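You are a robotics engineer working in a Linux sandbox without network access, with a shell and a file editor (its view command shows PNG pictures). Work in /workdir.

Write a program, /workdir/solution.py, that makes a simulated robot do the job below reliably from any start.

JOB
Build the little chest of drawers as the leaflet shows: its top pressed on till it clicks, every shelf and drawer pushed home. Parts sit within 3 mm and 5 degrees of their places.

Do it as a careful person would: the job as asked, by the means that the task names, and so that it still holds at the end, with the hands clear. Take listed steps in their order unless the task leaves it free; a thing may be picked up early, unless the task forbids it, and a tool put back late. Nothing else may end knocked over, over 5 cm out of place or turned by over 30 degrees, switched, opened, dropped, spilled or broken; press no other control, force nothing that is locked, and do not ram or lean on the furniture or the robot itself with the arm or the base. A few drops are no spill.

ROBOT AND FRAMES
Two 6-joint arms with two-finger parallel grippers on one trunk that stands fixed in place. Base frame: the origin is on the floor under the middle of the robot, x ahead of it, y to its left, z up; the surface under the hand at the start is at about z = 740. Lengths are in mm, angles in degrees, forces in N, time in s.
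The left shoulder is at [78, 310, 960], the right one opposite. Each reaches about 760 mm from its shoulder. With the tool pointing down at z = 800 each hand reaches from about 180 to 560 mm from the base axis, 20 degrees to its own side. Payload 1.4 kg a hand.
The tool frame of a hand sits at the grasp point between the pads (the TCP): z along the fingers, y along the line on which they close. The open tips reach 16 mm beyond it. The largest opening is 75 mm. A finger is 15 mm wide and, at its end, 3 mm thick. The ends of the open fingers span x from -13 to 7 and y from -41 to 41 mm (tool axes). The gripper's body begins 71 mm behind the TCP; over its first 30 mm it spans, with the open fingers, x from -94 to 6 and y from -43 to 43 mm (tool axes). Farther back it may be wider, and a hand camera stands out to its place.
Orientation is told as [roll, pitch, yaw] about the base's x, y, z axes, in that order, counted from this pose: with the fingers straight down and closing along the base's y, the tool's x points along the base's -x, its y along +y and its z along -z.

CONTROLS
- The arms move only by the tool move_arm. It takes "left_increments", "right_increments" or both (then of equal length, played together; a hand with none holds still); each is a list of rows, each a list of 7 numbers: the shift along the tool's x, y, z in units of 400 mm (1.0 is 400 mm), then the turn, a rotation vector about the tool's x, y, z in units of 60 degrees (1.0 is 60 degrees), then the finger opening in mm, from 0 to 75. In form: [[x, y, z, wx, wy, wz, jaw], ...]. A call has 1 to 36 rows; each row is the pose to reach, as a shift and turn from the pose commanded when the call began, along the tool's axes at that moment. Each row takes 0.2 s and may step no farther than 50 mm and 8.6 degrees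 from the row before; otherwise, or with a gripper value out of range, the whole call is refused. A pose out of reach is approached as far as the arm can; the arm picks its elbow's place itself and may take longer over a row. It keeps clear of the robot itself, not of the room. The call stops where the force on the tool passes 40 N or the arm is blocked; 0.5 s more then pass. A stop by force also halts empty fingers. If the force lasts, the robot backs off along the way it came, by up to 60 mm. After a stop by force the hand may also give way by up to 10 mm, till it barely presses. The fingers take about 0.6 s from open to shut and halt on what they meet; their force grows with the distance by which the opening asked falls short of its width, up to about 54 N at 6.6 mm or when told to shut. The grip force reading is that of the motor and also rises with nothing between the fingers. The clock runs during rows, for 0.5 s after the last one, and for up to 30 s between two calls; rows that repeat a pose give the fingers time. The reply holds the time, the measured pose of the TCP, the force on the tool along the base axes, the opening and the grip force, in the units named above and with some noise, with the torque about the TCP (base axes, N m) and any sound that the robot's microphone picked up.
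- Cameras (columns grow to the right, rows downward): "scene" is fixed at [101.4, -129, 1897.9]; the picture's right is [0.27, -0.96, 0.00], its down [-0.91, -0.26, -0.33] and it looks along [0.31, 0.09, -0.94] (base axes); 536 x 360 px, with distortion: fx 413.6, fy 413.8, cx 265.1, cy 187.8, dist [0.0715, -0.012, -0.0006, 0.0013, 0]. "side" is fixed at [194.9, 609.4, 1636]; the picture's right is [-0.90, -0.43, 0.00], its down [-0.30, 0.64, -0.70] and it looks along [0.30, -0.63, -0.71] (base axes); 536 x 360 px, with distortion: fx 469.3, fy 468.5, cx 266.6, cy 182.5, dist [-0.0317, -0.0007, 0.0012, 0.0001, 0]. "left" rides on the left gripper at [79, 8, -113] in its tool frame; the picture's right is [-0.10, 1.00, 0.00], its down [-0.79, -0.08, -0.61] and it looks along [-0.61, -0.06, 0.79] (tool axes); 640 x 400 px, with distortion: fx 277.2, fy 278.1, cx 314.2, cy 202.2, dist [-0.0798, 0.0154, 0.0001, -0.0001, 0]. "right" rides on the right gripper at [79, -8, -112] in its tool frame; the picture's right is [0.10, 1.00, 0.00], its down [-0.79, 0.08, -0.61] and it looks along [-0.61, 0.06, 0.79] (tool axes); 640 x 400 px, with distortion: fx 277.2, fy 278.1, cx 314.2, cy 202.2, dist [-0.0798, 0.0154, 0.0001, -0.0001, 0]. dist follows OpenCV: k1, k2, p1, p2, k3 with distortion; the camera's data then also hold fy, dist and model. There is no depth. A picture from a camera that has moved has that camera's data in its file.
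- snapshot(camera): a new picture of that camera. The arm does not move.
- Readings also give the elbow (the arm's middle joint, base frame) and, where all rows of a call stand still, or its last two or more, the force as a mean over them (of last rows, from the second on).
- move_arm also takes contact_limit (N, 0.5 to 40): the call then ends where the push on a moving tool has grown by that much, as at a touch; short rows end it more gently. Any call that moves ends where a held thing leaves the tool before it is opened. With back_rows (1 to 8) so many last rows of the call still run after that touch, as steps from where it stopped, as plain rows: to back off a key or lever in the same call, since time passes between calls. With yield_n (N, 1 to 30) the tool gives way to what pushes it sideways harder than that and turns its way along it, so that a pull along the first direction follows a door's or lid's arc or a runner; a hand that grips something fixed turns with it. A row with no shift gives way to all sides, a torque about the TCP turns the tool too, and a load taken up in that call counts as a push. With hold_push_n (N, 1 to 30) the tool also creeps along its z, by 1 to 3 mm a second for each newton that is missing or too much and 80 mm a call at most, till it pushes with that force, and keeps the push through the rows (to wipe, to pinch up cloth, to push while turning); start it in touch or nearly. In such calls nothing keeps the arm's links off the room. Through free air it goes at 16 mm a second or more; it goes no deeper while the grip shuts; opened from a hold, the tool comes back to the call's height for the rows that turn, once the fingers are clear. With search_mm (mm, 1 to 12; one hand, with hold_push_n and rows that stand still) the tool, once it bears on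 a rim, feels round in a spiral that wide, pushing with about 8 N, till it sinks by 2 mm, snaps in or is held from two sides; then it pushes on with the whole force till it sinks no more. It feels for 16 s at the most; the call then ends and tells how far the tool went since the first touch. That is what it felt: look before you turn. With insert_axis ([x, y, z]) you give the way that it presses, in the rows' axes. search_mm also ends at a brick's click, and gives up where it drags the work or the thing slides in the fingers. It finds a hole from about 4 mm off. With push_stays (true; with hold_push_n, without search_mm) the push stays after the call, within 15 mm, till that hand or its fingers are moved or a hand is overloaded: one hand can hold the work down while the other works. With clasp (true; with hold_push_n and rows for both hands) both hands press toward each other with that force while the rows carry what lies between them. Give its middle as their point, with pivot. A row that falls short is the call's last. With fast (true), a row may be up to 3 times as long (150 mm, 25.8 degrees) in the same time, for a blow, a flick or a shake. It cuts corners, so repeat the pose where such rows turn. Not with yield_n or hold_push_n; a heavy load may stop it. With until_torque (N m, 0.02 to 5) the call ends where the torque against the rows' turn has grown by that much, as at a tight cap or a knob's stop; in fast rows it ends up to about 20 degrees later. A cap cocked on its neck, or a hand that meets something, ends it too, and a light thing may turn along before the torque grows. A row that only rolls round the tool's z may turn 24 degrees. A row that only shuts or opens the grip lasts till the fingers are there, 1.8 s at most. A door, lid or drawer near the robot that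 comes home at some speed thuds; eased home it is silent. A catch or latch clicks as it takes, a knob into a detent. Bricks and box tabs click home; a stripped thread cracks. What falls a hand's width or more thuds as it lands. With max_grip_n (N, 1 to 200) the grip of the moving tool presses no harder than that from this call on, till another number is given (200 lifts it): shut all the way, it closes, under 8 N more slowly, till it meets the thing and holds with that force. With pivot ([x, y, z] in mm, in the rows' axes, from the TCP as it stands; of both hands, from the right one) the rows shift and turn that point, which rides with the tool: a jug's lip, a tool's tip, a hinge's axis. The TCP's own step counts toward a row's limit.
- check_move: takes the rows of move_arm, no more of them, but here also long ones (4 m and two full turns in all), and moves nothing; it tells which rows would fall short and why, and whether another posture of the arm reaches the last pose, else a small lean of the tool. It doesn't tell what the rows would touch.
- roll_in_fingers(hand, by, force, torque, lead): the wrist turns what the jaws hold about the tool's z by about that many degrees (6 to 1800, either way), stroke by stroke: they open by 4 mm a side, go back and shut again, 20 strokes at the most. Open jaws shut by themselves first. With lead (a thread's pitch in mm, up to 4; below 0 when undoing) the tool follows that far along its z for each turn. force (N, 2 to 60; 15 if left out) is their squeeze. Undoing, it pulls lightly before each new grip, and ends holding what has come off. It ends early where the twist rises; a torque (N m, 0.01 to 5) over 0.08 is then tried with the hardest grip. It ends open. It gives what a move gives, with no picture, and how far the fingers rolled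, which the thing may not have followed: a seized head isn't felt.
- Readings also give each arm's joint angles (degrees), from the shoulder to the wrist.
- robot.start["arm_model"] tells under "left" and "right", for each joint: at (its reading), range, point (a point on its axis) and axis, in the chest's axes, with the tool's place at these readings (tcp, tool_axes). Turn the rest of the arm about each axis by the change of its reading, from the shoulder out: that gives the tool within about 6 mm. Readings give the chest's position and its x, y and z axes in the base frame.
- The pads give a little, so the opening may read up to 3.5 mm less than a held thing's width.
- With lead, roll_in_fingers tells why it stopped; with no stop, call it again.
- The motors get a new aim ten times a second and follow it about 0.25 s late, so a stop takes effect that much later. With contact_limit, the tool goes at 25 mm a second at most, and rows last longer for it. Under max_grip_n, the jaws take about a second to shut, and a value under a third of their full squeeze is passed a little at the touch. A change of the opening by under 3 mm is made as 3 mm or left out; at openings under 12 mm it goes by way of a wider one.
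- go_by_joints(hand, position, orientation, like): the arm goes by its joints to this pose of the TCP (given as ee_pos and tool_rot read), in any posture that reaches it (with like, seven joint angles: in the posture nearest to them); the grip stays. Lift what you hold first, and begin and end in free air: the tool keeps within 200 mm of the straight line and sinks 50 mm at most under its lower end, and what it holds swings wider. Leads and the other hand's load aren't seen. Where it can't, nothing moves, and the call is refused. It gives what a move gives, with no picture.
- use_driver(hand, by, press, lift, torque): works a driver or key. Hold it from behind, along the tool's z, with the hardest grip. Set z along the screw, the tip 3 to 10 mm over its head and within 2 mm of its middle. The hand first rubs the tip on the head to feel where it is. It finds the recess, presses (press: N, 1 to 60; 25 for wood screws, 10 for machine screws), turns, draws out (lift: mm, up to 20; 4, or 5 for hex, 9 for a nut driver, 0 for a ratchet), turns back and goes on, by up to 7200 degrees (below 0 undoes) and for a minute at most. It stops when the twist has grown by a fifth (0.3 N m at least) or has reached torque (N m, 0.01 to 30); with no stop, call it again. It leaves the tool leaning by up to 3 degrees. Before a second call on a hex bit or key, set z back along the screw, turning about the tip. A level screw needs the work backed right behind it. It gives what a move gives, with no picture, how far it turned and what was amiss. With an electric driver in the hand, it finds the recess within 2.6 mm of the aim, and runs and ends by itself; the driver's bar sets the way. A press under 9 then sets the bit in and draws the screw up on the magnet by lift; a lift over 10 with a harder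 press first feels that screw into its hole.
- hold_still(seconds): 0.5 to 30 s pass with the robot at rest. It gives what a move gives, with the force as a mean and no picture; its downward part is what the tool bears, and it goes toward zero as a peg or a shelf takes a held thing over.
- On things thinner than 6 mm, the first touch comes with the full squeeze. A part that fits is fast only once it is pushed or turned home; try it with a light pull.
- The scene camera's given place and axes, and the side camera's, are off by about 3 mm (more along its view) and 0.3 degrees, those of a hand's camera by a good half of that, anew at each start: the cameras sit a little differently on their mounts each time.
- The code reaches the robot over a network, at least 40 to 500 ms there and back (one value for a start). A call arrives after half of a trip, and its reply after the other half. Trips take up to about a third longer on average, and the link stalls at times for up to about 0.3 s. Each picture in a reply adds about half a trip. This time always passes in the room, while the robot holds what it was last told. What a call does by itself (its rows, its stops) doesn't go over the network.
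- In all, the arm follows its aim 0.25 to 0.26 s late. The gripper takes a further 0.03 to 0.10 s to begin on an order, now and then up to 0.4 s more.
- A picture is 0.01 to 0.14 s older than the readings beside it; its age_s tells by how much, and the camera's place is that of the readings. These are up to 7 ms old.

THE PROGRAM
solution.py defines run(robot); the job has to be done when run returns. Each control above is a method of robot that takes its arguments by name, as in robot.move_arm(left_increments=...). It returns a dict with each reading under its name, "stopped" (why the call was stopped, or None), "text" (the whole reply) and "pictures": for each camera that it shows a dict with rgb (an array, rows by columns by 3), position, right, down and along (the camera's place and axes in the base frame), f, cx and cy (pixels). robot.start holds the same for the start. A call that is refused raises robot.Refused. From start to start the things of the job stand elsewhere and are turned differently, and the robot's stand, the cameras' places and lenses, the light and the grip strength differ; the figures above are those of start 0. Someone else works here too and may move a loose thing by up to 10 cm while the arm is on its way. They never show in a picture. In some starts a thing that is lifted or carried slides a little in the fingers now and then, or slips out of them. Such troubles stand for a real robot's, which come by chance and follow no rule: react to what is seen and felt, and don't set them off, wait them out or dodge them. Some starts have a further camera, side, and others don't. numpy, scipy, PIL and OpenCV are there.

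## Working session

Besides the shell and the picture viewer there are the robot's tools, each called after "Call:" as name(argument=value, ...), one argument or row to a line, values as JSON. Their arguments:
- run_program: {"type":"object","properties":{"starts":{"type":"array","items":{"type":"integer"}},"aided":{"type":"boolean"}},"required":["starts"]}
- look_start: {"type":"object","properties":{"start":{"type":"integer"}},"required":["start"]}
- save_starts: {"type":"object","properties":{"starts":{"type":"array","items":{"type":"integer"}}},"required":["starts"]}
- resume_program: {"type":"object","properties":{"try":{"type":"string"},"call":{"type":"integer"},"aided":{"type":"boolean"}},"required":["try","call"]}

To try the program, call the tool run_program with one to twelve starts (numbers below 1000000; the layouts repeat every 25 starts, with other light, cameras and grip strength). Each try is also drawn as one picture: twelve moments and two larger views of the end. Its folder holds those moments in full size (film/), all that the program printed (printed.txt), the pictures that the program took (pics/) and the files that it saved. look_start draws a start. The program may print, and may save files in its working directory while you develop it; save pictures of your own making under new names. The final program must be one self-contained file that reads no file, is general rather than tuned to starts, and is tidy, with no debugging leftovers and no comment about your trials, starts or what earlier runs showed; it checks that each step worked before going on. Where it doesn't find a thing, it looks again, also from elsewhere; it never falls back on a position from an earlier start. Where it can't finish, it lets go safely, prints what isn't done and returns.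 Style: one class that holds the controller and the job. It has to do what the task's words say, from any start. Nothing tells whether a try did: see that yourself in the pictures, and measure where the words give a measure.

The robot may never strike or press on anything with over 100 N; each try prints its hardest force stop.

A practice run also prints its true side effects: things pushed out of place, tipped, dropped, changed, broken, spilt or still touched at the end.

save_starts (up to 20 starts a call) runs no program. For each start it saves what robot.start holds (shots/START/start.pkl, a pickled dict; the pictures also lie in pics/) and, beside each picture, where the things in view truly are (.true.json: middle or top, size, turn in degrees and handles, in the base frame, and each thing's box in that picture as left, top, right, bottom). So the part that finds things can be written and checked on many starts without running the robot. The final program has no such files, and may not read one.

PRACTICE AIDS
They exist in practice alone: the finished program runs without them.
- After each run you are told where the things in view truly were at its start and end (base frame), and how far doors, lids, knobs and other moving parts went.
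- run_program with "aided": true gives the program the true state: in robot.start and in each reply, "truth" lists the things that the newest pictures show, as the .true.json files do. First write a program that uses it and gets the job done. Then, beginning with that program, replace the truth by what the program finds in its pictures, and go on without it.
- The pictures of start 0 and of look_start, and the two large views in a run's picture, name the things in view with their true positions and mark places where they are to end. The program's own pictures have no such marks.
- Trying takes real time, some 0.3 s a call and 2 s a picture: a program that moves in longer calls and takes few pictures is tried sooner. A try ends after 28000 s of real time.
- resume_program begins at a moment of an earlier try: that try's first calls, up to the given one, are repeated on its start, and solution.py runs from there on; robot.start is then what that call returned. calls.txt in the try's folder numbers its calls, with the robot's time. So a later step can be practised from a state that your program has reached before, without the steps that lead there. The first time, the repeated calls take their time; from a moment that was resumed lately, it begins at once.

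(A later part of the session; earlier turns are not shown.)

```bash
cd /workdir && cat s/d_seeing.py
```

```text
    # ------------------------------------------------------------ the filter

    def add_state(self, spread):
        first = len(self.covariance)
        self.covariance = np.pad(self.covariance, (0, len(spread)))
        self.covariance[first:, first:] = np.diag(np.square(spread))
        return slice(first, first + len(spread))

    def add_thing(self, kind, colour="wood"):
        thing = SimpleNamespace(kind=kind, colour=colour, shape=SHAPES[kind], parent=None, local=np.eye(4),
                                block=self.add_state(np.zeros(6)), known=False, firm=False, guided=False, fallen=False,
                                shown=0, support=0, knob=0)
        self.things.append(thing)
        return thing

    def place(self, node):
        """The pose of a thing, a tool or the fixed camera in the base frame."""
        if node is None:
            return np.eye(4)
        return self.tool(node) if hasattr(node, "hand") else self.place(node.parent) @ node.local

    def sensitivity(self, node):
        """How the filter's states move a thing or tool, as a twist in the base frame."""
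        result = np.zeros((6, len(self.covariance)))
        if hasattr(node, "hand"):
            _, points, axes = forward(node, node.joints + joint_errors(node, node.joints))
            turns = adjoint(base_error(node)) @ np.c_[np.cross(points, axes), axes].T
            result[:, node.block] = np.c_[adjoint(pose(place=node.lines[0, :3, 0]))[:, :5], turns,
                                          turns * gravity_torques(node, node.joints), turns * node.backlash, turns,
                                          np.zeros((6, 6))]
        elif node is not None:
            result[:, node.block] = adjoint(self.place(node))
            result += self.sensitivity(node.parent)
        return result

    def camera(self, name):
        """The true pose of a camera and its sensitivity."""
        if name == "scene":
            return self.place(self.scene), self.sensitivity(self.scene)
        arm = self.arms[HANDS.index(name)]
        frame, effect = self.tool(arm) @ arm.mount @ twisted(arm.errors[MOUNT]), self.sensitivity(arm)
        effect[:, arm.block][:, MOUNT] = adjoint(frame)
        return frame, effect

    def shift(self, change):
        for arm in self.arms:
            arm.errors = arm.errors + change[arm.block]
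        for node in (self.scene, *self.things):
            node.local = node.local @ twisted(change[node.block])

    def belief(self):
        return ([arm.errors.copy() for arm in self.arms], [node.local for node in (self.scene, *self.things)],
                self.covariance.copy())

    def restore(self, belief):
        for arm, errors in zip(self.arms, belief[0]):
            arm.errors = errors.copy()
        for node, local in zip((self.scene, *self.things), belief[1]):
            node.local = local
        self.covariance = belief[2].copy()

    def loosen(self, thing, shift, turn, axes=np.eye(4)):
        """Allows that a thing has moved by about so many mm and degrees, along axes given in its own frame."""
        spread = adjoint(axes) * np.r_[np.ones(3) * shift, np.ones(3) * turn * DEG]
        self.covariance[thing.block, thing.block] += spread @ spread.T

    def let_move(self, thing, shift, turn):
        """A held thing may slide in the plane of the pads, any other one on its support."""
        if hasattr(thing.parent, "hand"):
            self.loosen(thing, shift * np.array([1, .1, 1]), turn * np.array([.2, 1, .2]), inv(thing.local))
        else:
            self.loosen(thing, shift * np.array([1, 1, .05]), turn * np.array([.05, .05, 1]),
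                        pose(self.place(thing)[:3, :3].T))

    def put(self, thing, parent, local, shift, turn):
        thing.parent, thing.local, thing.known, thing.guided = parent, local, True, False
        self.covariance[thing.block] = self.covariance[:, thing.block] = 0
        self.loosen(thing, shift, turn)

    def doubt(self, frame, effect):
        """The spread in mm of points around a frame."""
        local = adjoint(inv(frame)) @ effect * np.array([1, 1, 1, 60, 60, 60])[:, None]
        return np.sqrt(np.trace(local @ self.covariance @ local.T))

    # ------------------------------------------------------------ seeing

    def tracked(self):
        return [thing for thing in self.things if thing.known and getattr(thing.parent, "known", True)]

    def solids(self, view, without=None):
        """Shape, pose and margin of all that can hide something."""
        found = [(thing.shape, self.place(thing), -.03) for thing in self.tracked() if thing is not without]
        for arm in self.arms:
            tool = self.tool(arm)
            found += [(HAND_BODY, tool, 2), *[(FINGER, tool @ frame, 1.5) for frame in finger_frames(arm.gap)]]
            if view.name != arm.hand:
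                found += [(LINK, at(*centre), 0) for centre in self.arm_balls(arm, arm.joints)[:6]]
        return found

    def unhidden(self, eye, points, solids):
        rays, clear = points.reshape(-1, 3) - eye, np.ones(points[..., 0].size, bool)
        ends = 1 - .3 / np.linalg.norm(rays, axis=1)
        for shape, frame, margin in solids:
            clear[clear] = first_hit(shape, apply(inv(frame), eye), rays[clear] @ frame[:3, :3], margin) > ends[clear]
        return clear.reshape(points.shape[:-1])

    def stretches(self, view, group):
        """Short visible stretches of the things' edges, and how the states move them across the picture."""
        camera, camera_effect = self.camera(view.name)
        edges = np.vstack([apply(inv(camera) @ self.place(thing), thing.shape.edges) for thing in group])
        owners = np.repeat(np.arange(len(group)), [len(thing.shape.edges) for thing in group])
        length = np.minimum(np.linalg.norm(np.diff(pixels(view, edges), axis=1)[:, 0], axis=1) / 9, 50)
        counts = np.where(length > .4, np.maximum(length.round(), 1), 0).astype(int)
        edge = np.repeat(np.arange(len(edges)), counts)
        rank = np.arange(len(edge)) - np.repeat(np.cumsum(counts) - counts, counts)
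        share = (rank[:, None] + (.12, .88)) / counts[edge, None]
        depth = np.maximum(edges[edge, :, 2], 40)
        share = (share * depth[:, :1] / (share * depth[:, :1] + (1 - share) * depth[:, 1:]))[..., None]
        ends = edges[edge, :1] * (1 - share) + edges[edge, 1:] * share
        seen = in_picture(view, ends).all(1)
        seen[seen] = self.unhidden(camera[:3, 3], apply(camera, ends[seen]), self.solids(view)).all(1)
        edge, ends = edge[seen], ends[seen]
        uv, middle = pixels(view, ends), ends.mean(1)
        normal = unit(uv[:, 1] - uv[:, 0]) @ [[0, 1], [-1, 0]]
        nudged = pixels(view, middle[:, None] + .05 * camera[:3, :3]) - pixels(view, middle)[:, None]
        slope = (nudged * normal[:, None]).sum(2) / .05
        rows = np.c_[slope, np.cross(apply(camera, middle), slope)]
        effect = np.zeros((len(edge), len(self.covariance)))
        variance = (.35 ** 2 + .2 ** 2 * (slope ** 2).sum(1)) * np.maximum(np.bincount(edge)[edge] / 3, 1)
        for number, thing in enumerate(group):
            mine = owners[edge] == number
            effect[mine] = rows[mine] @ (self.sensitivity(thing) - camera_effect)
            if getattr(thing.parent, "hand", None) == view.name:
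                variance[mine] *= 3  # the same view again and again
        return SimpleNamespace(uv=uv, owner=owners[edge], effect=effect, variance=variance)

    def update(self, view, group):
        """Fits a group of things to a picture. Gives the share of edges that fit, or None if too few show."""
        factor = root(self.covariance)
        total, spread = np.zeros(len(factor)), 1.3
        seen = self.stretches(view, group)
        while len(seen.uv) >= 10:
            effect = seen.effect @ factor
            wander = spread * np.percentile(np.linalg.norm(effect, axis=1), 80)
            if wander < 1.2:
                break
            _, sizes, ways = np.linalg.svd(effect, full_matrices=False)
            ways = ways[:int(np.clip((spread * sizes > .5 * np.sqrt(len(effect))).sum(), 1, 7))]
            contrast = edge_profiles(view, seen.uv, int(min(3 * wander + 3, 50)))
            step = best_shift(contrast, effect @ ways.T, spread, np.clip(wander / 5, .5, 3), self.random) @ ways
            self.shift(factor @ step)
            total, spread = total + step, spread * .3
            seen = self.stretches(view, group)
        for reach in (3, 2):
            if reach == 2:
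                seen = self.stretches(view, group)
            if len(seen.uv) < 10:
                return None
            effect, step = seen.effect @ factor, np.zeros(len(factor))
            offsets, trust = nearest_peaks(edge_profiles(view, seen.uv, reach), reach)
            for scale in (.5, .35, .3, .3):
                weights = trust / (1 + ((offsets - effect @ step) / (scale * reach)) ** 2) ** 2 / seen.variance
                information = np.eye(len(factor)) + effect.T @ (effect * weights[:, None])
                step = np.linalg.solve(information, effect.T @ (weights * offsets) - total)
            self.shift(factor @ step)
            total = total + step
        self.covariance = factor @ np.linalg.solve(information, factor.T)
        fits = trust * np.exp(-(offsets - effect @ step) ** 2)
        for number, thing in enumerate(group):
            mine = seen.owner == number
            thing.shown, thing.support = mine.sum(), fits[mine].sum() / max(mine.sum(), 1)
        return fits.mean()

    def fit(self, view, group, enough=.35, tries=2):
        """Keeps the best of a few updates if enough edges bear it out."""
        before, results = self.belief(), []
        for _ in range(tries):
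            support = self.update(view, group)
            if support is not None:
                results.append((support, self.belief(), [(thing.shown, thing.support) for thing in group]))
            self.restore(before)
            if support is None or support > enough + .2:
                break
        support, after, marks = max(results, key=lambda result: result[0], default=(0, before, [(0, 0)] * len(group)))
        for thing, mark in zip(group, marks):
            thing.shown, thing.support = mark
        if support > enough:
            self.restore(after)
        return support > enough

    def snapshot(self, name):
        view = make_view(name, self.robot.snapshot(camera=name)["pictures"][name])
        if name in HANDS:
            arm = self.arms[HANDS.index(name)]
            self.sense(arm, view.given @ inv(arm.mount))
        return view

    def family(self, thing):
        return [thing] + [other for other in self.things if other.parent is thing and other.known]

    def look(self, arm):
        """Takes a picture and fits first the things that are known best, then the others one by one."""
        view, known = self.snapshot(arm.hand), self.tracked()
        for thing in self.things:
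            thing.shown = thing.support = 0
        limit = max(1.5, self.doubt(*self.camera(arm.hand)))
        for thing in known:
            if hasattr(thing.parent, "hand"):
                self.let_move(thing, .2, .25)
            elif thing is not self.board:
                self.loosen(thing, .04, .03)
            thing.firm = self.doubt(self.place(thing), self.sensitivity(thing) - self.sensitivity(thing.parent)) < limit
        firm = [thing for thing in known if thing.firm and getattr(thing.parent, "firm", True)]
        view.trusted = self.fit(view, firm, tries=2 + 2 * (limit > 8)) or limit < 4
        if view.trusted:
            for thing in known:
                if not thing.firm:
                    self.fit(view, [thing] + [child for child in self.family(thing) if child.firm and child is not thing])
            for thing in known:
                if thing is not self.board and not hasattr(thing.parent, "kind") and not thing.guided:
                    self.check(view, thing)
                if thing.kind == "drawer" and thing.known and not thing.parent and thing.shown > 25:
                    self.find_knob(view, thing)
        return view

    def colours(self, view, thing, points):
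        """The colours at the visible ones of these points of a thing."""
        camera = self.camera(view.name)[0]
        points = apply(self.place(thing), points)
        local = apply(inv(camera), points)
        seen = in_picture(view, local) & self.unhidden(camera[:3, 3], points, self.solids(view))
        return sample(view.rgb, pixels(view, local[None]))[0, seen]

    def agreement(self, thing):
        """How many stretches of edge the last fit showed of a thing and its parts, and the share that fitted."""
        shown = sum(member.shown for member in self.family(thing))
        return shown, sum(member.shown * member.support for member in self.family(thing)) / max(shown, 1)

    def check(self, view, thing):
        """Follows a thing that fits badly: near its old place or turned in the fingers, then all over the board."""
        shown, support = self.agreement(thing)
        in_sight = thing.parent or len(self.family(thing)) > 1 or from_above(self.camera(view.name)[0], thing.local[:3, 3])
        if shown <= 20 or support >= .5 or not in_sight:
            return
        before, results = self.belief(), []
        guesses = [(thing.local, 1), (thing.local, 3)]
        if thing.parent and support < .4:
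            guesses += [(at(pitch=angle) @ thing.local, 1.5) for angle in range(-45, 46, 6)]
        for local, scale in guesses:
            thing.local = local
            self.let_move(thing, 3 * scale, 2.5 * scale)
            if self.fit(view, self.family(thing), max(support + .15, .42), 3):
                results.append((np.prod(self.agreement(thing)), self.belief()))
            self.restore(before)
            if results and (support >= .4 or not thing.parent):
                break
        fitting, belief = max(results, key=lambda result: result[0], default=(0, before))
        if fitting > (1.2 * shown * support + 5) * bool(thing.parent):
            self.restore(belief)
        elif support < .25 and not thing.parent:
            thing.known = False
            self.search(view, thing)

    def find_knob(self, view, drawer):
        """Weighs at which end of a drawer the knob's outline shows, and turns the drawer's frame to suit."""
        camera, frame = self.camera(view.name)[0], self.place(drawer)
        solids = self.solids(view, drawer) + [(DRAWER_BOX, frame, 0)]
        for sign in (1, -1):
            points = apply(frame, KNOB * (sign, 1, 1))
            local = apply(inv(camera), points)
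            if in_picture(view, local).all():
                uv = pixels(view, local)
                hull = ConvexHull(uv).vertices
                ring = np.c_[hull, np.roll(hull, -1)]
                ring = ring[self.unhidden(camera[:3, 3], points[ring], solids).all(1)]
                if len(ring) >= 7:
                    drawer.knob += sign * outline_evidence(view, uv[ring], np.ptp(uv, axis=0).max())
        if drawer.knob < 0:
            self.put(drawer, drawer.parent, drawer.local @ at(yaw=180), (1, 1, .5), 1)
        drawer.knob = min(abs(drawer.knob), 3)

    def candidates(self, view, kind, colour, centre, span, level, yaws, step=2.):
        """Likely poses of a part that stands on this level, found in a plan view of its upper face."""
        camera = self.camera(view.name)[0]
        xs, ys = (np.arange(c - s, c + s, step) for c, s in zip(centre, span))
        grid = np.stack(np.meshgrid(xs, ys, [level + FACE_HEIGHT[kind]], indexing="ij"), -1)[:, :, 0]
        local = apply(inv(camera), grid)
        solids = [] if kind == "board" else self.solids(view)
        clear = self.unhidden(camera[:3, 3], grid[::3, ::3] - (0, 0, 1), solids).repeat(3, 0).repeat(3, 1)
        valid = in_picture(view, local) & clear[:len(xs), :len(ys)] & from_above(camera, grid)
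        uv = pixels(view, local)
        plan = cv2.GaussianBlur(sample(view.channels, uv), None, .8)
        dx, dy = np.gradient(plan, axis=(0, 1)) / (cv2.blur(plan[..., 0], (9, 9))[..., None] + .15)
        tensor = np.dstack([(dx * dx - dy * dy).sum(2), 2 * (dx * dy).sum(2)])
        tensor = cv2.GaussianBlur(tensor / (np.linalg.norm(tensor, axis=2, keepdims=True) + .06 ** 2), None, .8)
        maps = (np.dstack([tensor, colour_match(sample(view.rgb, uv), colour)]) * valid[..., None]).astype(np.float32)
        scores = []
        for yaw in yaws:
            template, (high, wide) = face_template(kind, yaw, step)
            padded = np.pad(maps, ((high, high), (wide, wide), (0, 0)))
            scores.append(cv2.matchTemplate(padded, template, cv2.TM_CCORR))
        scores, found = np.array(scores), []
        for _ in range(5):
            k, i, j = np.unravel_index(scores.argmax(), scores.shape)
            found.append((scores[k, i, j], at(xs[i], ys[j], level, yaws[k])))
            scores[:, max(i - 5, 0):i + 6, max(j - 5, 0):j + 6] = -1
        return found

    def guesses(self, view, thing):
        """Poses that a lost thing may have now."""
        if thing is self.plinth and len(self.family(thing)) > 1:
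            shifts = sorted(product(range(-100, 101, 25), repeat=2), key=np.linalg.norm)[:57]
            guesses = [(thing.local @ at(*shift), 9) for shift in shifts]
            marked = self.top if self.top.parent is thing else thing
            seat = np.eye(4) if marked is thing else marked.local
            found = self.candidates(view, marked.kind, marked.colour, thing.local[:2, 3], (200, 200),
                                    BOARD_TOP + seat[2, 3], heading(thing.local) + np.arange(-88, 90, 4))
            return [(frame @ inv(seat), 3) for _, frame in found] + guesses
        if thing.kind not in FACE_HEIGHT:
            return [(thing.local, 3), (thing.local, 8)]
        found = self.candidates(view, thing.kind, thing.colour, self.board.local[:2, 3], (260, 540),
                                BOARD_TOP + RAIL_HEIGHT * (thing.kind == "shelf"), np.arange(-90, 90, 4))
        return [(frame, 2.5) for score, frame in found if score > .5 and not self.overlaps(thing, frame)]

    def search(self, view, thing):
        """Looks for a lost thing that stands level anywhere around the board."""
        if thing.fallen:
            return False
        before, results = self.belief(), []
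        for frame, spread in self.guesses(view, thing):
            self.put(thing, None, frame, .3, .2)
            self.let_move(thing, spread, min(spread, 6))
            if self.fit(view, self.family(thing), .42) and self.handle_agrees(view, thing):
                shown, support = self.agreement(thing)
                if shown > 15 * min(len(self.family(thing)), 4):
                    results.append((support, self.belief()))
            thing.known = False
            self.restore(before)
        if results:
            self.restore(max(results, key=lambda result: result[0])[1])
            thing.known, thing.knob = True, 0
            self.loosen(thing, 1, 1)
            self.let_move(thing, 2, 2)
            if thing.kind == "drawer":
                self.find_knob(view, thing)
        return thing.known

    def handle_agrees(self, view, thing):
        """The top and the plinth look alike but for the top's dark handle."""
        if thing.kind not in HANDLE_SPOTS or len(self.family(thing)) > 1:
            return True
        height = FACE_HEIGHT[thing.kind]
        handle = self.colours(view, thing, HANDLE_SPOTS[thing.kind])
        face = self.colours(view, thing, box(-55, 55, -45, 45, height, height))
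        return min(len(handle), len(face)) > 3 and (handle[:, 1].mean() < .85 * face[:, 1].mean()) == (thing is self.top)

    def overlaps(self, thing, frame):
        points = apply(frame, self.random.uniform(thing.shape.low, thing.shape.high, (60, 3)))
        for other in self.things:
            if other.known and other is not thing and other is not self.board and other.parent is not thing:
                local = apply(inv(self.place(other)), points)
                if ((local > other.shape.low) & (local < other.shape.high)).all(1).mean() > .15:
                    return True
        return False

    def search_all(self, view):
        missed = set()
        for thing in self.things:
            if not thing.known and (thing.kind, thing.colour) not in missed and not self.search(view, thing):
                missed.add((thing.kind, thing.colour))

    def find_board(self):
        """Finds the parts board and what lies on it in the fixed camera's picture."""
        view = self.snapshot("scene")
        self.covariance[self.scene.block, self.scene.block] *= 1e-4
        before, results = self.belief(), []
        kit = [self.board, *self.uprights, self.back]
        for _, frame in self.candidates(view, "board", "brown", (450, -150), (400, 750), BOARD_TOP,
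                                        np.arange(-15, 16, 1.5), 4.):
            self.restore(before)
            self.put(self.board, None, frame, (6, 6, 0), (0, 0, 1))
            for thing in kit[1:]:
                self.put(thing, self.board, RACK_SLOTS[thing.kind], 0, 0)
            self.fit(view, kit, 0)
            results.append((self.board.support, self.belief()))
        support, belief = max(results, key=lambda result: result[0])
        self.restore(belief)
        if support < .3:
            raise RuntimeError("the parts board was not found")
        self.put(self.board, None, self.board.local, 0, 0)
        self.loosen(self.scene, 1, .1)
        for thing in self.uprights:
            self.loosen(thing, .3, .3)
        self.loosen(self.back, (.5, 1.5, .5), (.5, 3, .5))
        self.search_all(view)
```

```bash
cd /workdir && cat s/e_paths.py s/f_hands.py
```

```text
    # ------------------------------------------------------------ free paths

    def other(self, arm):
        return self.right if arm is self.left else self.left

    def moving_points(self, arm, jaw=None):
        """Points of the hand and of what it holds, in the tool's frame."""
        points = hand_points(arm.gap if jaw is None else jaw)
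        if arm.load:
            points = np.vstack([points, apply(arm.load.local, SKINS[arm.load.kind])])
        return points

    def clearance(self, points, tools, ignore=()):
        """For each tool pose, how near its points come to the room and to the parts as last seen (up to 40)."""
        world = np.einsum("nij,pj->npi", tools[:, :3, :3], points) + tools[:, None, :3, 3]
        nearest = np.minimum(world[..., 2] - (BOARD_TOP - 9), 40)
        skipped = [*ignore, self.left.load, self.right.load]
        solids = [(thing.shape, self.place(thing)) for thing in self.things if not any(thing is other for other in skipped)]
        for shape, frame in solids + [(SURROUNDINGS, self.board.local)] * self.board.known:
            local = apply(inv(frame), world)
            close = ((local > shape.low - 40) & (local < shape.high + 40)).all(-1)
            nearest[close] = np.minimum(nearest[close], outside(shape, local[close]))
        return nearest.min(1)

    def arm_balls(self, arm, joints):
        """Centres of balls of about 45 mm radius that cover an arm from its elbow on, and its load."""
        tools, points, _ = forward(arm, joints)
        hand = np.array([[-44, 0, -160], [-65, 0, -100], [-15, 0, -100], [55, 0, -112], [-20, 0, -35], [-55, 0, -60.]])
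        if arm.load:
            corners = apply(arm.load.local, box(*np.c_[arm.load.shape.low, arm.load.shape.high].ravel()))
            hand = np.vstack([hand, (corners + load_middle(arm)) / 2])
        hand = np.einsum("...ij,pj->...pi", tools[..., :3, :3], hand) + tools[..., None, :3, 3]
        links = [points[..., 2, :] * (1 - s) + points[..., 3, :] * s for s in (0, .25, .5, .75, 1)] + [points[..., 4, :]]
        return np.concatenate([np.stack(links, -2), hand], -2)

    def arm_gap(self, arm, joints):
        """For each row of joint angles, the gap to the other arm."""
        theirs = self.arm_balls(self.other(arm), self.other(arm).joints)
        return np.linalg.norm(self.arm_balls(arm, joints)[:, :, None] - theirs, axis=-1).min((1, 2)) - 90

    def raised(self, arm, tool, rise):
        """The pose lifted, and drawn toward the shoulder as far as it must be to stay in reach."""
        inward = unit(arm.lines[0, :2, 0] - tool[:2, 3])
        options = [at(*way * inward, rise) @ tool @ at(pitch=-lean) for lean in (0, 15) for way in range(0, 200, 20)]
        return options[np.argmax(np.minimum(self.reach_margin(arm, options), 2))]

    def freedom(self, arm, joints, points):
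        """For each row of joint angles, the tool's place and its room to all that it might hit."""
        tools = base_error(arm) @ forward(arm, joints + joint_errors(arm, joints[len(joints) // 2]))[0]
        robot = np.minimum(self.arm_gap(arm, joints), body_gap(arm, joints) + 15)
        return tools[:, :3, 3], np.minimum(self.clearance(points, tools), robot)

    def route(self, arm, goal, points):
        """The corners of a short free way through joint space, from a road map that is checked as needed."""
        lifted = [self.raised(arm, tool, rise) for tool in (self.tool(arm), goal) for rise in (30, 70, 120, 180, 250)]
        nodes = np.vstack([arm.joints, self.solve(arm, [goal])[0], self.solve(arm, lifted)[0]])
        detours = nodes[0] + self.random.random((150, 1)) * (nodes[1] - nodes[0])
        detours = np.clip(detours + self.random.normal((0, -20, 0, 0, 0, 0), 20, (150, 6)) * DEG, *arm.limits * .97)
        places, free = self.freedom(arm, detours, points)
        nodes = np.vstack([nodes, detours[(free > 35) & (places[:, 2] < 1150) & (places[:, 0] > 170)][:40]])
        ends, end_rooms = map(np.concatenate, zip(*[self.freedom(arm, nodes[k:k + 1], points) for k in (0, 1)]))
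        lengths = np.linalg.norm((nodes[:, None] - nodes) * (1, 1, 1, .6, .6, .4), axis=2) + .1
        rooms = np.full(lengths.shape, np.inf)
        for margin in (25, 14, 6):
            while True:
                before = dijkstra(lengths * (rooms >= margin), indices=0, return_predecessors=True)[1]
                chain = [1]
                while chain[0] > 0:
                    chain.insert(0, before[chain[0]])
                if chain[0] < 0:
                    break
                unchecked = [(a, b) for a, b in zip(chain, chain[1:]) if rooms[a, b] == np.inf]
                if not unchecked:
                    return nodes[chain]
                a, b = unchecked[0]
                places, free = self.freedom(arm, np.linspace(nodes[a], nodes[b], int(lengths[a, b] * 30) + 2), points)
                needed = (end_rooms - 3 + .08 * np.linalg.norm(places[:, None] - ends, axis=2)).min(1)
                rooms[a, b] = rooms[b, a] = np.where(free < needed, free, 40).min()
        raise RuntimeError(f"the {arm.hand} arm finds no free way")

    def travel(self, arm, goal, jaw=None):
        """Goes by the joints to a pose, around whatever is in the way."""
        if self.reach_margin(arm, [goal])[0] < -5:
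            raise RuntimeError(f"a pose is out of the {arm.hand} arm's reach")
        self.get_in_step(arm)
        corners, path = self.route(arm, goal, self.moving_points(arm, max(arm.gap, jaw or 0))), []
        for a, b in zip(corners, corners[1:]):
            path += [a + (b - a) * share for share in eased(int(np.abs(b - a).max() / (4.5 * DEG)) + 1)]
        arm.jaw, arm.haven = arm.jaw if jaw is None else float(jaw), None
        self.follow(arm, path + path[-1:])
        if apart(self.tool(arm), goal)[0] > 30:
            raise RuntimeError(f"something holds the {arm.hand} arm up")
        arm.haven = goal
        self.get_in_step(arm)

    def park(self, arm):
        goal = tool_at(170, arm.side * 460, 1010, arm.side * 20, 5)
        if not arm.load and apart(self.tool(arm), goal)[0] > 40:
            self.travel(arm, goal)

    def survey(self):
        """Finds the parts, then shows them to each hand's camera from several sides to learn the arms' errors."""
        for arm in self.arms:
            self.park(arm)
        self.find_board()
        for arm in self.arms:
            trusted = 0
            for spot in TOURS[arm.hand]:
                goal = self.board.local @ tool_at(*spot)
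                if self.reach_margin(arm, [goal])[0] > 3:
                    self.travel(arm, goal)
                    view = self.look(arm)
                    trusted += view.trusted
                    if view.trusted and trusted > 2:
                        self.search_all(view)
            self.park(arm)
            if trusted < 3:
                raise RuntimeError(f"the {arm.hand} hand's camera does not make out the parts")


    # ------------------------------------------------------------ taking and leaving

    def scan(self):
        """Looks for the lost things with the fixed camera."""
        for arm in self.arms:
            self.park(arm)
        view = self.snapshot("scene")
        self.fit(view, self.tracked())
        self.search_all(view)

    def locate(self, thing):
        """Looks for a lost thing with the fixed camera, then with the hands' cameras from several sides."""
        if not thing.known:
            self.scan()
        for arm in (self.right, self.left):
            for spot in TOURS[arm.hand]:
                goal = self.board.local @ tool_at(*spot)
                if not thing.known and not arm.load and self.merit(arm, [goal], self.moving_points(arm), 40)[0] > 8:
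                    self.park(self.other(arm))
                    self.travel(arm, goal)
                    self.search_all(self.look(arm))
        if not thing.known:
            raise RuntimeError(f"the {thing.kind} is not to be found")

    def merit(self, arm, tools, points, room=6, ignore=()):
        """Up to 15: how easily the arm reaches each pose while these points of the tool keep their room."""
        tools = np.array(tools)
        return np.minimum(np.minimum(self.reach_margin(arm, tools), 15),
                          15 * self.clearance(points, tools, ignore) / room)

    def grip_merits(self, arm, thing, choices, frame, targets=()):
        """How well each grip serves for taking a thing at a pose and for bringing it to its targets."""
        tools, merits = np.array([grip.tool for grip in choices]), np.full(len(choices), 15.)
        neighbours = self.family(self.board) if thing.parent is self.board else [thing, self.board]
        for opening in {grip.opening for grip in choices}:
            these = np.array([grip.opening == opening for grip in choices])
            for way in (0, 45):
                merits[these] = np.minimum(merits[these], self.merit(arm, backed_off(thing, frame @ tools[these], way),
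                                                                     hand_points(opening), 6, neighbours))
        for target in targets:
            merits = np.minimum(merits, self.reach_margin(arm, target @ tools))
        return merits

    def confirm(self, arm, thing):
        """Looks whether a thing is still where it was."""
        before = self.place(thing)
        self.look(arm)
        if not thing.known or max(apart(before, self.place(thing))) > 15:
            raise RuntimeError(f"the {thing.kind} is not where it was")

    def grasp(self, arm, thing, choices, targets=()):
        """Closes the fingers on a thing, with the first of the grips that serves well enough."""
        if arm.load is thing:
            return
        for holder in self.arms:
            if holder.load and holder.load is not thing:
                self.lay_aside(holder)
        self.locate(thing)
        merits = self.grip_merits(arm, thing, choices, self.place(thing), targets)
        if merits.max() < 0:
            raise RuntimeError(f"the {arm.hand} hand cannot get at the {thing.kind}")
        grip = choices[np.minimum(merits, 8).argmax()]
        self.park(self.other(arm))
        self.travel(arm, backed_off(thing, self.place(thing) @ grip.tool, 60), grip.opening)
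        self.confirm(arm, thing)
        self.work_with(arm, np.zeros(3))
        self.settle(arm, backed_off(thing, self.place(thing) @ grip.tool, 32), 2.5, 1)
        self.confirm(arm, thing)
        self.settle(arm, self.place(thing) @ grip.tool, 1.8, 2)
        self.set_jaw(arm, 0, 6)
        if abs(arm.gap + 1 - grip.width) > 3.5 or arm.gap < 1.2:
            self.set_jaw(arm, grip.opening)
            self.let_move(thing, 3, 3)
            raise RuntimeError(f"the fingers missed the {thing.kind}")
        error = inv(grip.tool) @ inv(self.place(thing)) @ self.tool(arm)
        squared = twisted(np.r_[error[:3, 3], rotvec(error[:3, :3])] * (1, 0, 1, 0, 1, 0))
        self.put(thing, arm, inv(grip.tool @ squared), .8, .7)
        self.let_move(thing, 1, 1)
        arm.load, arm.opening = thing, grip.opening

    def carry(self, arm, *frames, **manner):
        """Moves the held thing in straight lines through these poses."""
        self.move(arm, *[frame @ inv(arm.load.local) for frame in frames], **manner)

    def release(self, arm, parent=None, opening=None):
        thing = arm.load
        arm.load, arm.lead = None, np.zeros(6)
        self.put(thing, parent, inv(self.place(parent)) @ self.place(thing), 1.5, 1.5)
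        self.follow(arm, [arm.joints] * 2, (0, 0))
        self.set_jaw(arm, opening or arm.opening)

    def set_down(self, arm, frame):
        thing = arm.load
        self.carry(arm, at(z=40) @ self.place(thing))
        above = at(z=6 - thing.shape.low[2]) @ frame
        self.travel(arm, at(z=19) @ above @ inv(thing.local))
        self.look(arm)
        self.work_with(arm, np.zeros(3))
        self.settle(arm, above @ inv(thing.local), 2.5, 2)
        self.carry(arm, at(z=-3) @ frame, step=5)
        self.release(arm)
        self.move(arm, at(z=50) @ self.tool(arm), step=20)
        self.look(arm)

    def free_stages(self, thing):
        """The free places for gripping a thing anew, and their worth: most where the left hand gets at its front."""
        stages = self.board.local @ np.array(STAGES.get(thing.kind, [])).reshape(-1, 4, 4)
        stages = stages[self.clearance(SKINS[thing.kind], stages, [thing, self.board]) > 8]
        fronts = FRONT_GRIPS.get(thing.kind)
        return stages, [1 if fronts and self.grip_merits(self.left, thing, fronts, stage).max() > 6 else .3 for stage in stages]

    def lay_aside(self, arm):
        """Sets the held thing down on the best stage in reach, or else on any free part of the board."""
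        thing = arm.load
        stages, worths = self.free_stages(thing)
        frames = np.concatenate([stages, self.board.local @ np.array(SPARE_PLACES) @ at(z=-thing.shape.low[2])])
        merits = np.minimum(self.merit(arm, at(z=15) @ frames @ inv(thing.local), hand_points(arm.opening), 6, [self.board]), 10)
        merits[self.clearance(SKINS[thing.kind], frames, [self.board]) < 8] = -1
        merits *= np.r_[worths, np.full(len(SPARE_PLACES), .1)]
        if merits.max() <= 0:
            raise RuntimeError(f"there is no room to lay the {thing.kind} down")
        self.park(self.other(arm))
        self.set_down(arm, frames[merits.argmax()])

    def restage(self, thing):
        """Moves a shelf or drawer to where the left hand gets at its front end, or at least to where it can be turned."""
        choices, plans = MOVING_GRIPS[thing.kind], []
        tools = np.array([grip.tool for grip in choices])
        taking = [self.grip_merits(arm, thing, choices, self.place(thing)) for arm in self.arms]
        for stage, worth in zip(*self.free_stages(thing)):
            for arm, merits in zip(self.arms, taking):
                merit = np.minimum(merits, self.reach_margin(arm, at(z=15) @ stage @ tools)).max()
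                plans.append((min(merit, 10) * worth, arm, stage))
        if not plans:
            raise RuntimeError(f"there is no room to lay the {thing.kind} down")
        _, arm, stage = max(plans, key=lambda plan: plan[0])
        self.grasp(arm, thing, choices, [at(z=15) @ stage])
        self.lay_aside(arm)

    # ------------------------------------------------------------ fitting

    def chest(self):
        if not self.plinth.known:
            raise RuntimeError("the chest is not where it was")
        return self.plinth.local

    def offset(self, thing, seat, point=(0, 0, 0)):
        """How far a point of a thing is from its place, along the axes of its seat in the chest."""
        return apply(inv(self.chest() @ seat) @ self.place(thing), point) - point

    def watch(self, arm, point, yaws):
        """Points a hand's camera at a point of the chest, from the first of these sides that suits."""
        views = np.array([self.chest() @ tool_at(*point, yaw, lean) @ at(*-(EYE + distance * GAZE))
                          for yaw in yaws for lean in (42, 32, 22) for distance in (290, 350)])
        merits = np.minimum(self.merit(arm, views, hand_points(75), 30), self.arm_gap(arm, self.solve(arm, views)[0]) / 3)
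        if merits.max() > 3:
            self.travel(arm, views[np.minimum(merits, 8).argmax()], 75)
            self.look(arm)

    def look_both(self, arm, thing):
        """Looks with both hands, and gives the share of a thing's edges that fit."""
        marks = []
        for looker in (arm, self.other(arm)):
            self.look(looker)
            marks.append((thing.shown, thing.shown * thing.support))
        shown, fitting = np.sum(marks, 0)
        return fitting / max(shown, 1)

    def feed(self, arm, seat, stops, sway=(0, 0, 0, 0), force=(0, 0, 0), grip=None):
        """Leads a thing, trembling and swaying, through stops: a pose in its seat's frame and the rows to it.

        The grip is the tool's pose as seen from the thing; it is needed for one that is only pushed.
        """
        last, frames = stops[0][0], []
        for stop, rows in stops:
            frames += [between(last, stop, k / rows) for k in range(1, rows + 1)]
            last = stop
        waves = np.sin(np.outer(np.arange(len(frames)), 2 * np.pi / np.array([5, 7, 5, 12]))) * sway
        frames = [at(*wave) @ frame for wave, frame in zip(waves, frames)] + frames[-1:] * 3
        path = self.joint_path(arm, self.chest() @ seat @ np.array(frames) @ (inv(arm.load.local) if grip is None else grip))
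        self.follow(arm, path, np.r_[np.full(len(waves), 2.1), 1.4, .9, 0],
                    np.outer(np.r_[np.linspace(0, 1, len(waves)), 1, .5, 0], force))
        self.let_move(self.plinth, .7, .4)
        if arm.load and not arm.load.guided:
            self.let_move(arm.load, .7, 1)

    def align(self, arm, seat, tip, within):
        """Brings the tip of the held thing to its place at a seat, going by the cameras."""
        for attempt in range(5):
            self.settle(arm, self.chest() @ seat @ inv(arm.load.local), np.min(within), 2 if attempt else 1)
            self.look_both(arm, arm.load)
            if np.linalg.norm(self.offset(arm.load, seat, tip) / within) < 1:
                break

    def try_entry(self, arm, seat, plan, scatter):
        """Lines the held thing up, feeds it in and tells whether it went."""
        aim = seat @ at(*np.cross(plan.way, self.random.normal(0, scatter, 3)) + 1.5 * scatter * plan.way)
        self.align(arm, aim @ plan.stops[0][0], plan.tips[0], plan.within)
        self.feed(arm, aim, plan.stops, plan.sway)
        self.look_both(arm, arm.load)
        return (np.abs(self.offset(arm.load, seat @ plan.goal, plan.tips)) < plan.fits).all()

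    def feed_on(self, arm, seat, plan):
        """Feeds the held thing deeper, as far as the hand has room, and tells whether it followed."""
        stops = np.array([at(*plan.way * way) @ plan.goal for way in np.arange(0, -plan.way @ plan.goal[:3, 3], 3)])
        room = self.clearance(hand_points(arm.opening), self.chest() @ seat @ stops @ inv(arm.load.local))
        count = max((np.minimum.accumulate(room) > 5).sum(), 1)
        arm.load.guided = True
        self.feed(arm, seat, [(plan.goal, 1), (stops[count - 1], count)], plan.wiggle)
        self.look_both(arm, arm.load)
        return self.offset(arm.load, seat @ stops[count - 1], plan.tips[0]) @ plan.way > -8

    def withdraw(self, arm, seat, plan):
        """Draws the held thing straight out of its seat."""
        depth, clear = self.offset(arm.load, seat) @ plan.way, plan.stops[0][0][:3, 3] @ plan.way - 3
        rows = int(abs(depth - clear) / 5) + 4
        arm.load.guided = False
        self.feed(arm, seat, [(at(*plan.way * depth), 1), (at(*plan.way * clear), rows)])

    def insert(self, arm, seat, plan, watched, yaws):
        """Brings the held thing into its seat while the other hand watches a point of the chest."""
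        thing = arm.load
        self.park(self.other(arm))
        self.travel(arm, self.chest() @ seat @ at(*-22 * plan.way) @ plan.stops[0][0] @ inv(thing.local))
        self.look(arm)
        self.watch(self.other(arm), watched, yaws)
        self.work_with(arm, apply(thing.local, plan.tips[0]), self.chest()[:3, :3] @ plan.way)
        for attempt in range(6):
            if self.try_entry(arm, seat, plan, min(.3 * attempt, 1)) and (not plan.wiggle or self.feed_on(arm, seat, plan)):
                return
            self.withdraw(arm, seat, plan)
        raise RuntimeError(f"the {thing.kind} does not go in")

    def verify(self, arm, thing, seat, tolerance):
        """Looks whether a part that was let go has come to sit in its place."""
        results = []
        for local in (seat, thing.local):
            self.put(thing, self.plinth, local, (1.2, 1.2, 2), 1)
            results.append((self.look_both(arm, thing), self.belief()))
            if results[-1][0] > .55:
                break
        support, belief = max(results, key=lambda result: result[0])
        self.restore(belief)
        if support < .3:
            self.put(thing, None, self.place(thing), 3, 3)
            self.look_both(arm, thing)
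        if support < .3 or (np.abs(self.offset(thing, seat, thing.shape.corners)) > tolerance).any():
            raise RuntimeError(f"the {thing.kind} does not sit in its place")
        self.put(thing, self.plinth, seat, .4, .3)

    def press(self, arm, force):
        """Builds up a force where the hand stands, and eases it off again. The arm's guard may end this early."""
        shares = np.r_[np.linspace(0, 1, int(np.linalg.norm(force) / 3) + 3), 1, 1]
        try:
            self.follow(arm, [arm.joints] * len(shares), np.ones(len(shares)), np.outer(shares, force))
            self.follow(arm, [arm.joints] * len(shares), np.zeros(len(shares)), np.outer(shares[::-1], force))
        except RuntimeError:
            if not arm.load:
                raise

    def touched_depth(self, arm, thing, seat):
        """Where a shelf or drawer is if the fingertips touch its front, counted from its seat."""
        edge = apply(inv(self.chest() @ seat) @ self.tool(arm), FINGER_EDGE)
        return edge[(edge[:, 2] > 0) & (edge[:, 2] < thing.shape.high[2]), 0].max(initial=-200) + thing.shape.high[0]

    def push_home(self, thing, seat):
        """Pushes with the fingertips in short, rising strokes: pressed down, the part would jam and shove the chest."""
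        arm, tool, depth = self.left, pusher(thing.kind, seat), self.offset(thing, seat)[0]
        self.travel(arm, self.chest() @ seat @ at(depth - 28) @ tool, 32)
        self.work_with(arm, np.zeros(3), self.chest()[:3, 0])
        self.look(arm)
        self.settle(arm, self.chest() @ seat @ at(depth - 9, 0, -1) @ tool, 2, 2)
        rise = 0
        for _ in range(14):
            before, aim = depth, depth + 20 if depth < -16 else 6
            self.feed(arm, seat, [(inv(self.chest() @ seat) @ self.tool(arm) @ inv(tool), 1), (at(depth - 6, 0, -1), 5),
                                  (at(aim, 0, 1.5 + rise - depth / 16), 9)], grip=tool)
            self.put(thing, self.plinth, seat @ at(max(depth, self.touched_depth(arm, thing, seat))), (1.5, .6, .6), .5)
            self.let_move(self.plinth, 1, .5)
            self.look(self.right)
            depth = max(depth, self.touched_depth(arm, thing, seat))
            if aim == 6 and depth > (.5 if depth > before + 1 else -2):
                break
            rise = min(rise + 3, 6) if depth < before + 6 and aim < 6 else 0
        self.put(thing, self.plinth, seat @ at(min(depth, 1)), (1, .4, .4), .3)
        self.move(arm, self.chest() @ seat @ at(min(depth, 0) - 45) @ tool, step=20)
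        self.let_move(self.plinth, 1.5, .7)
        if self.look_both(arm, thing) < .3 or depth < -2:
            raise RuntimeError(f"the {thing.kind} is not home")
```

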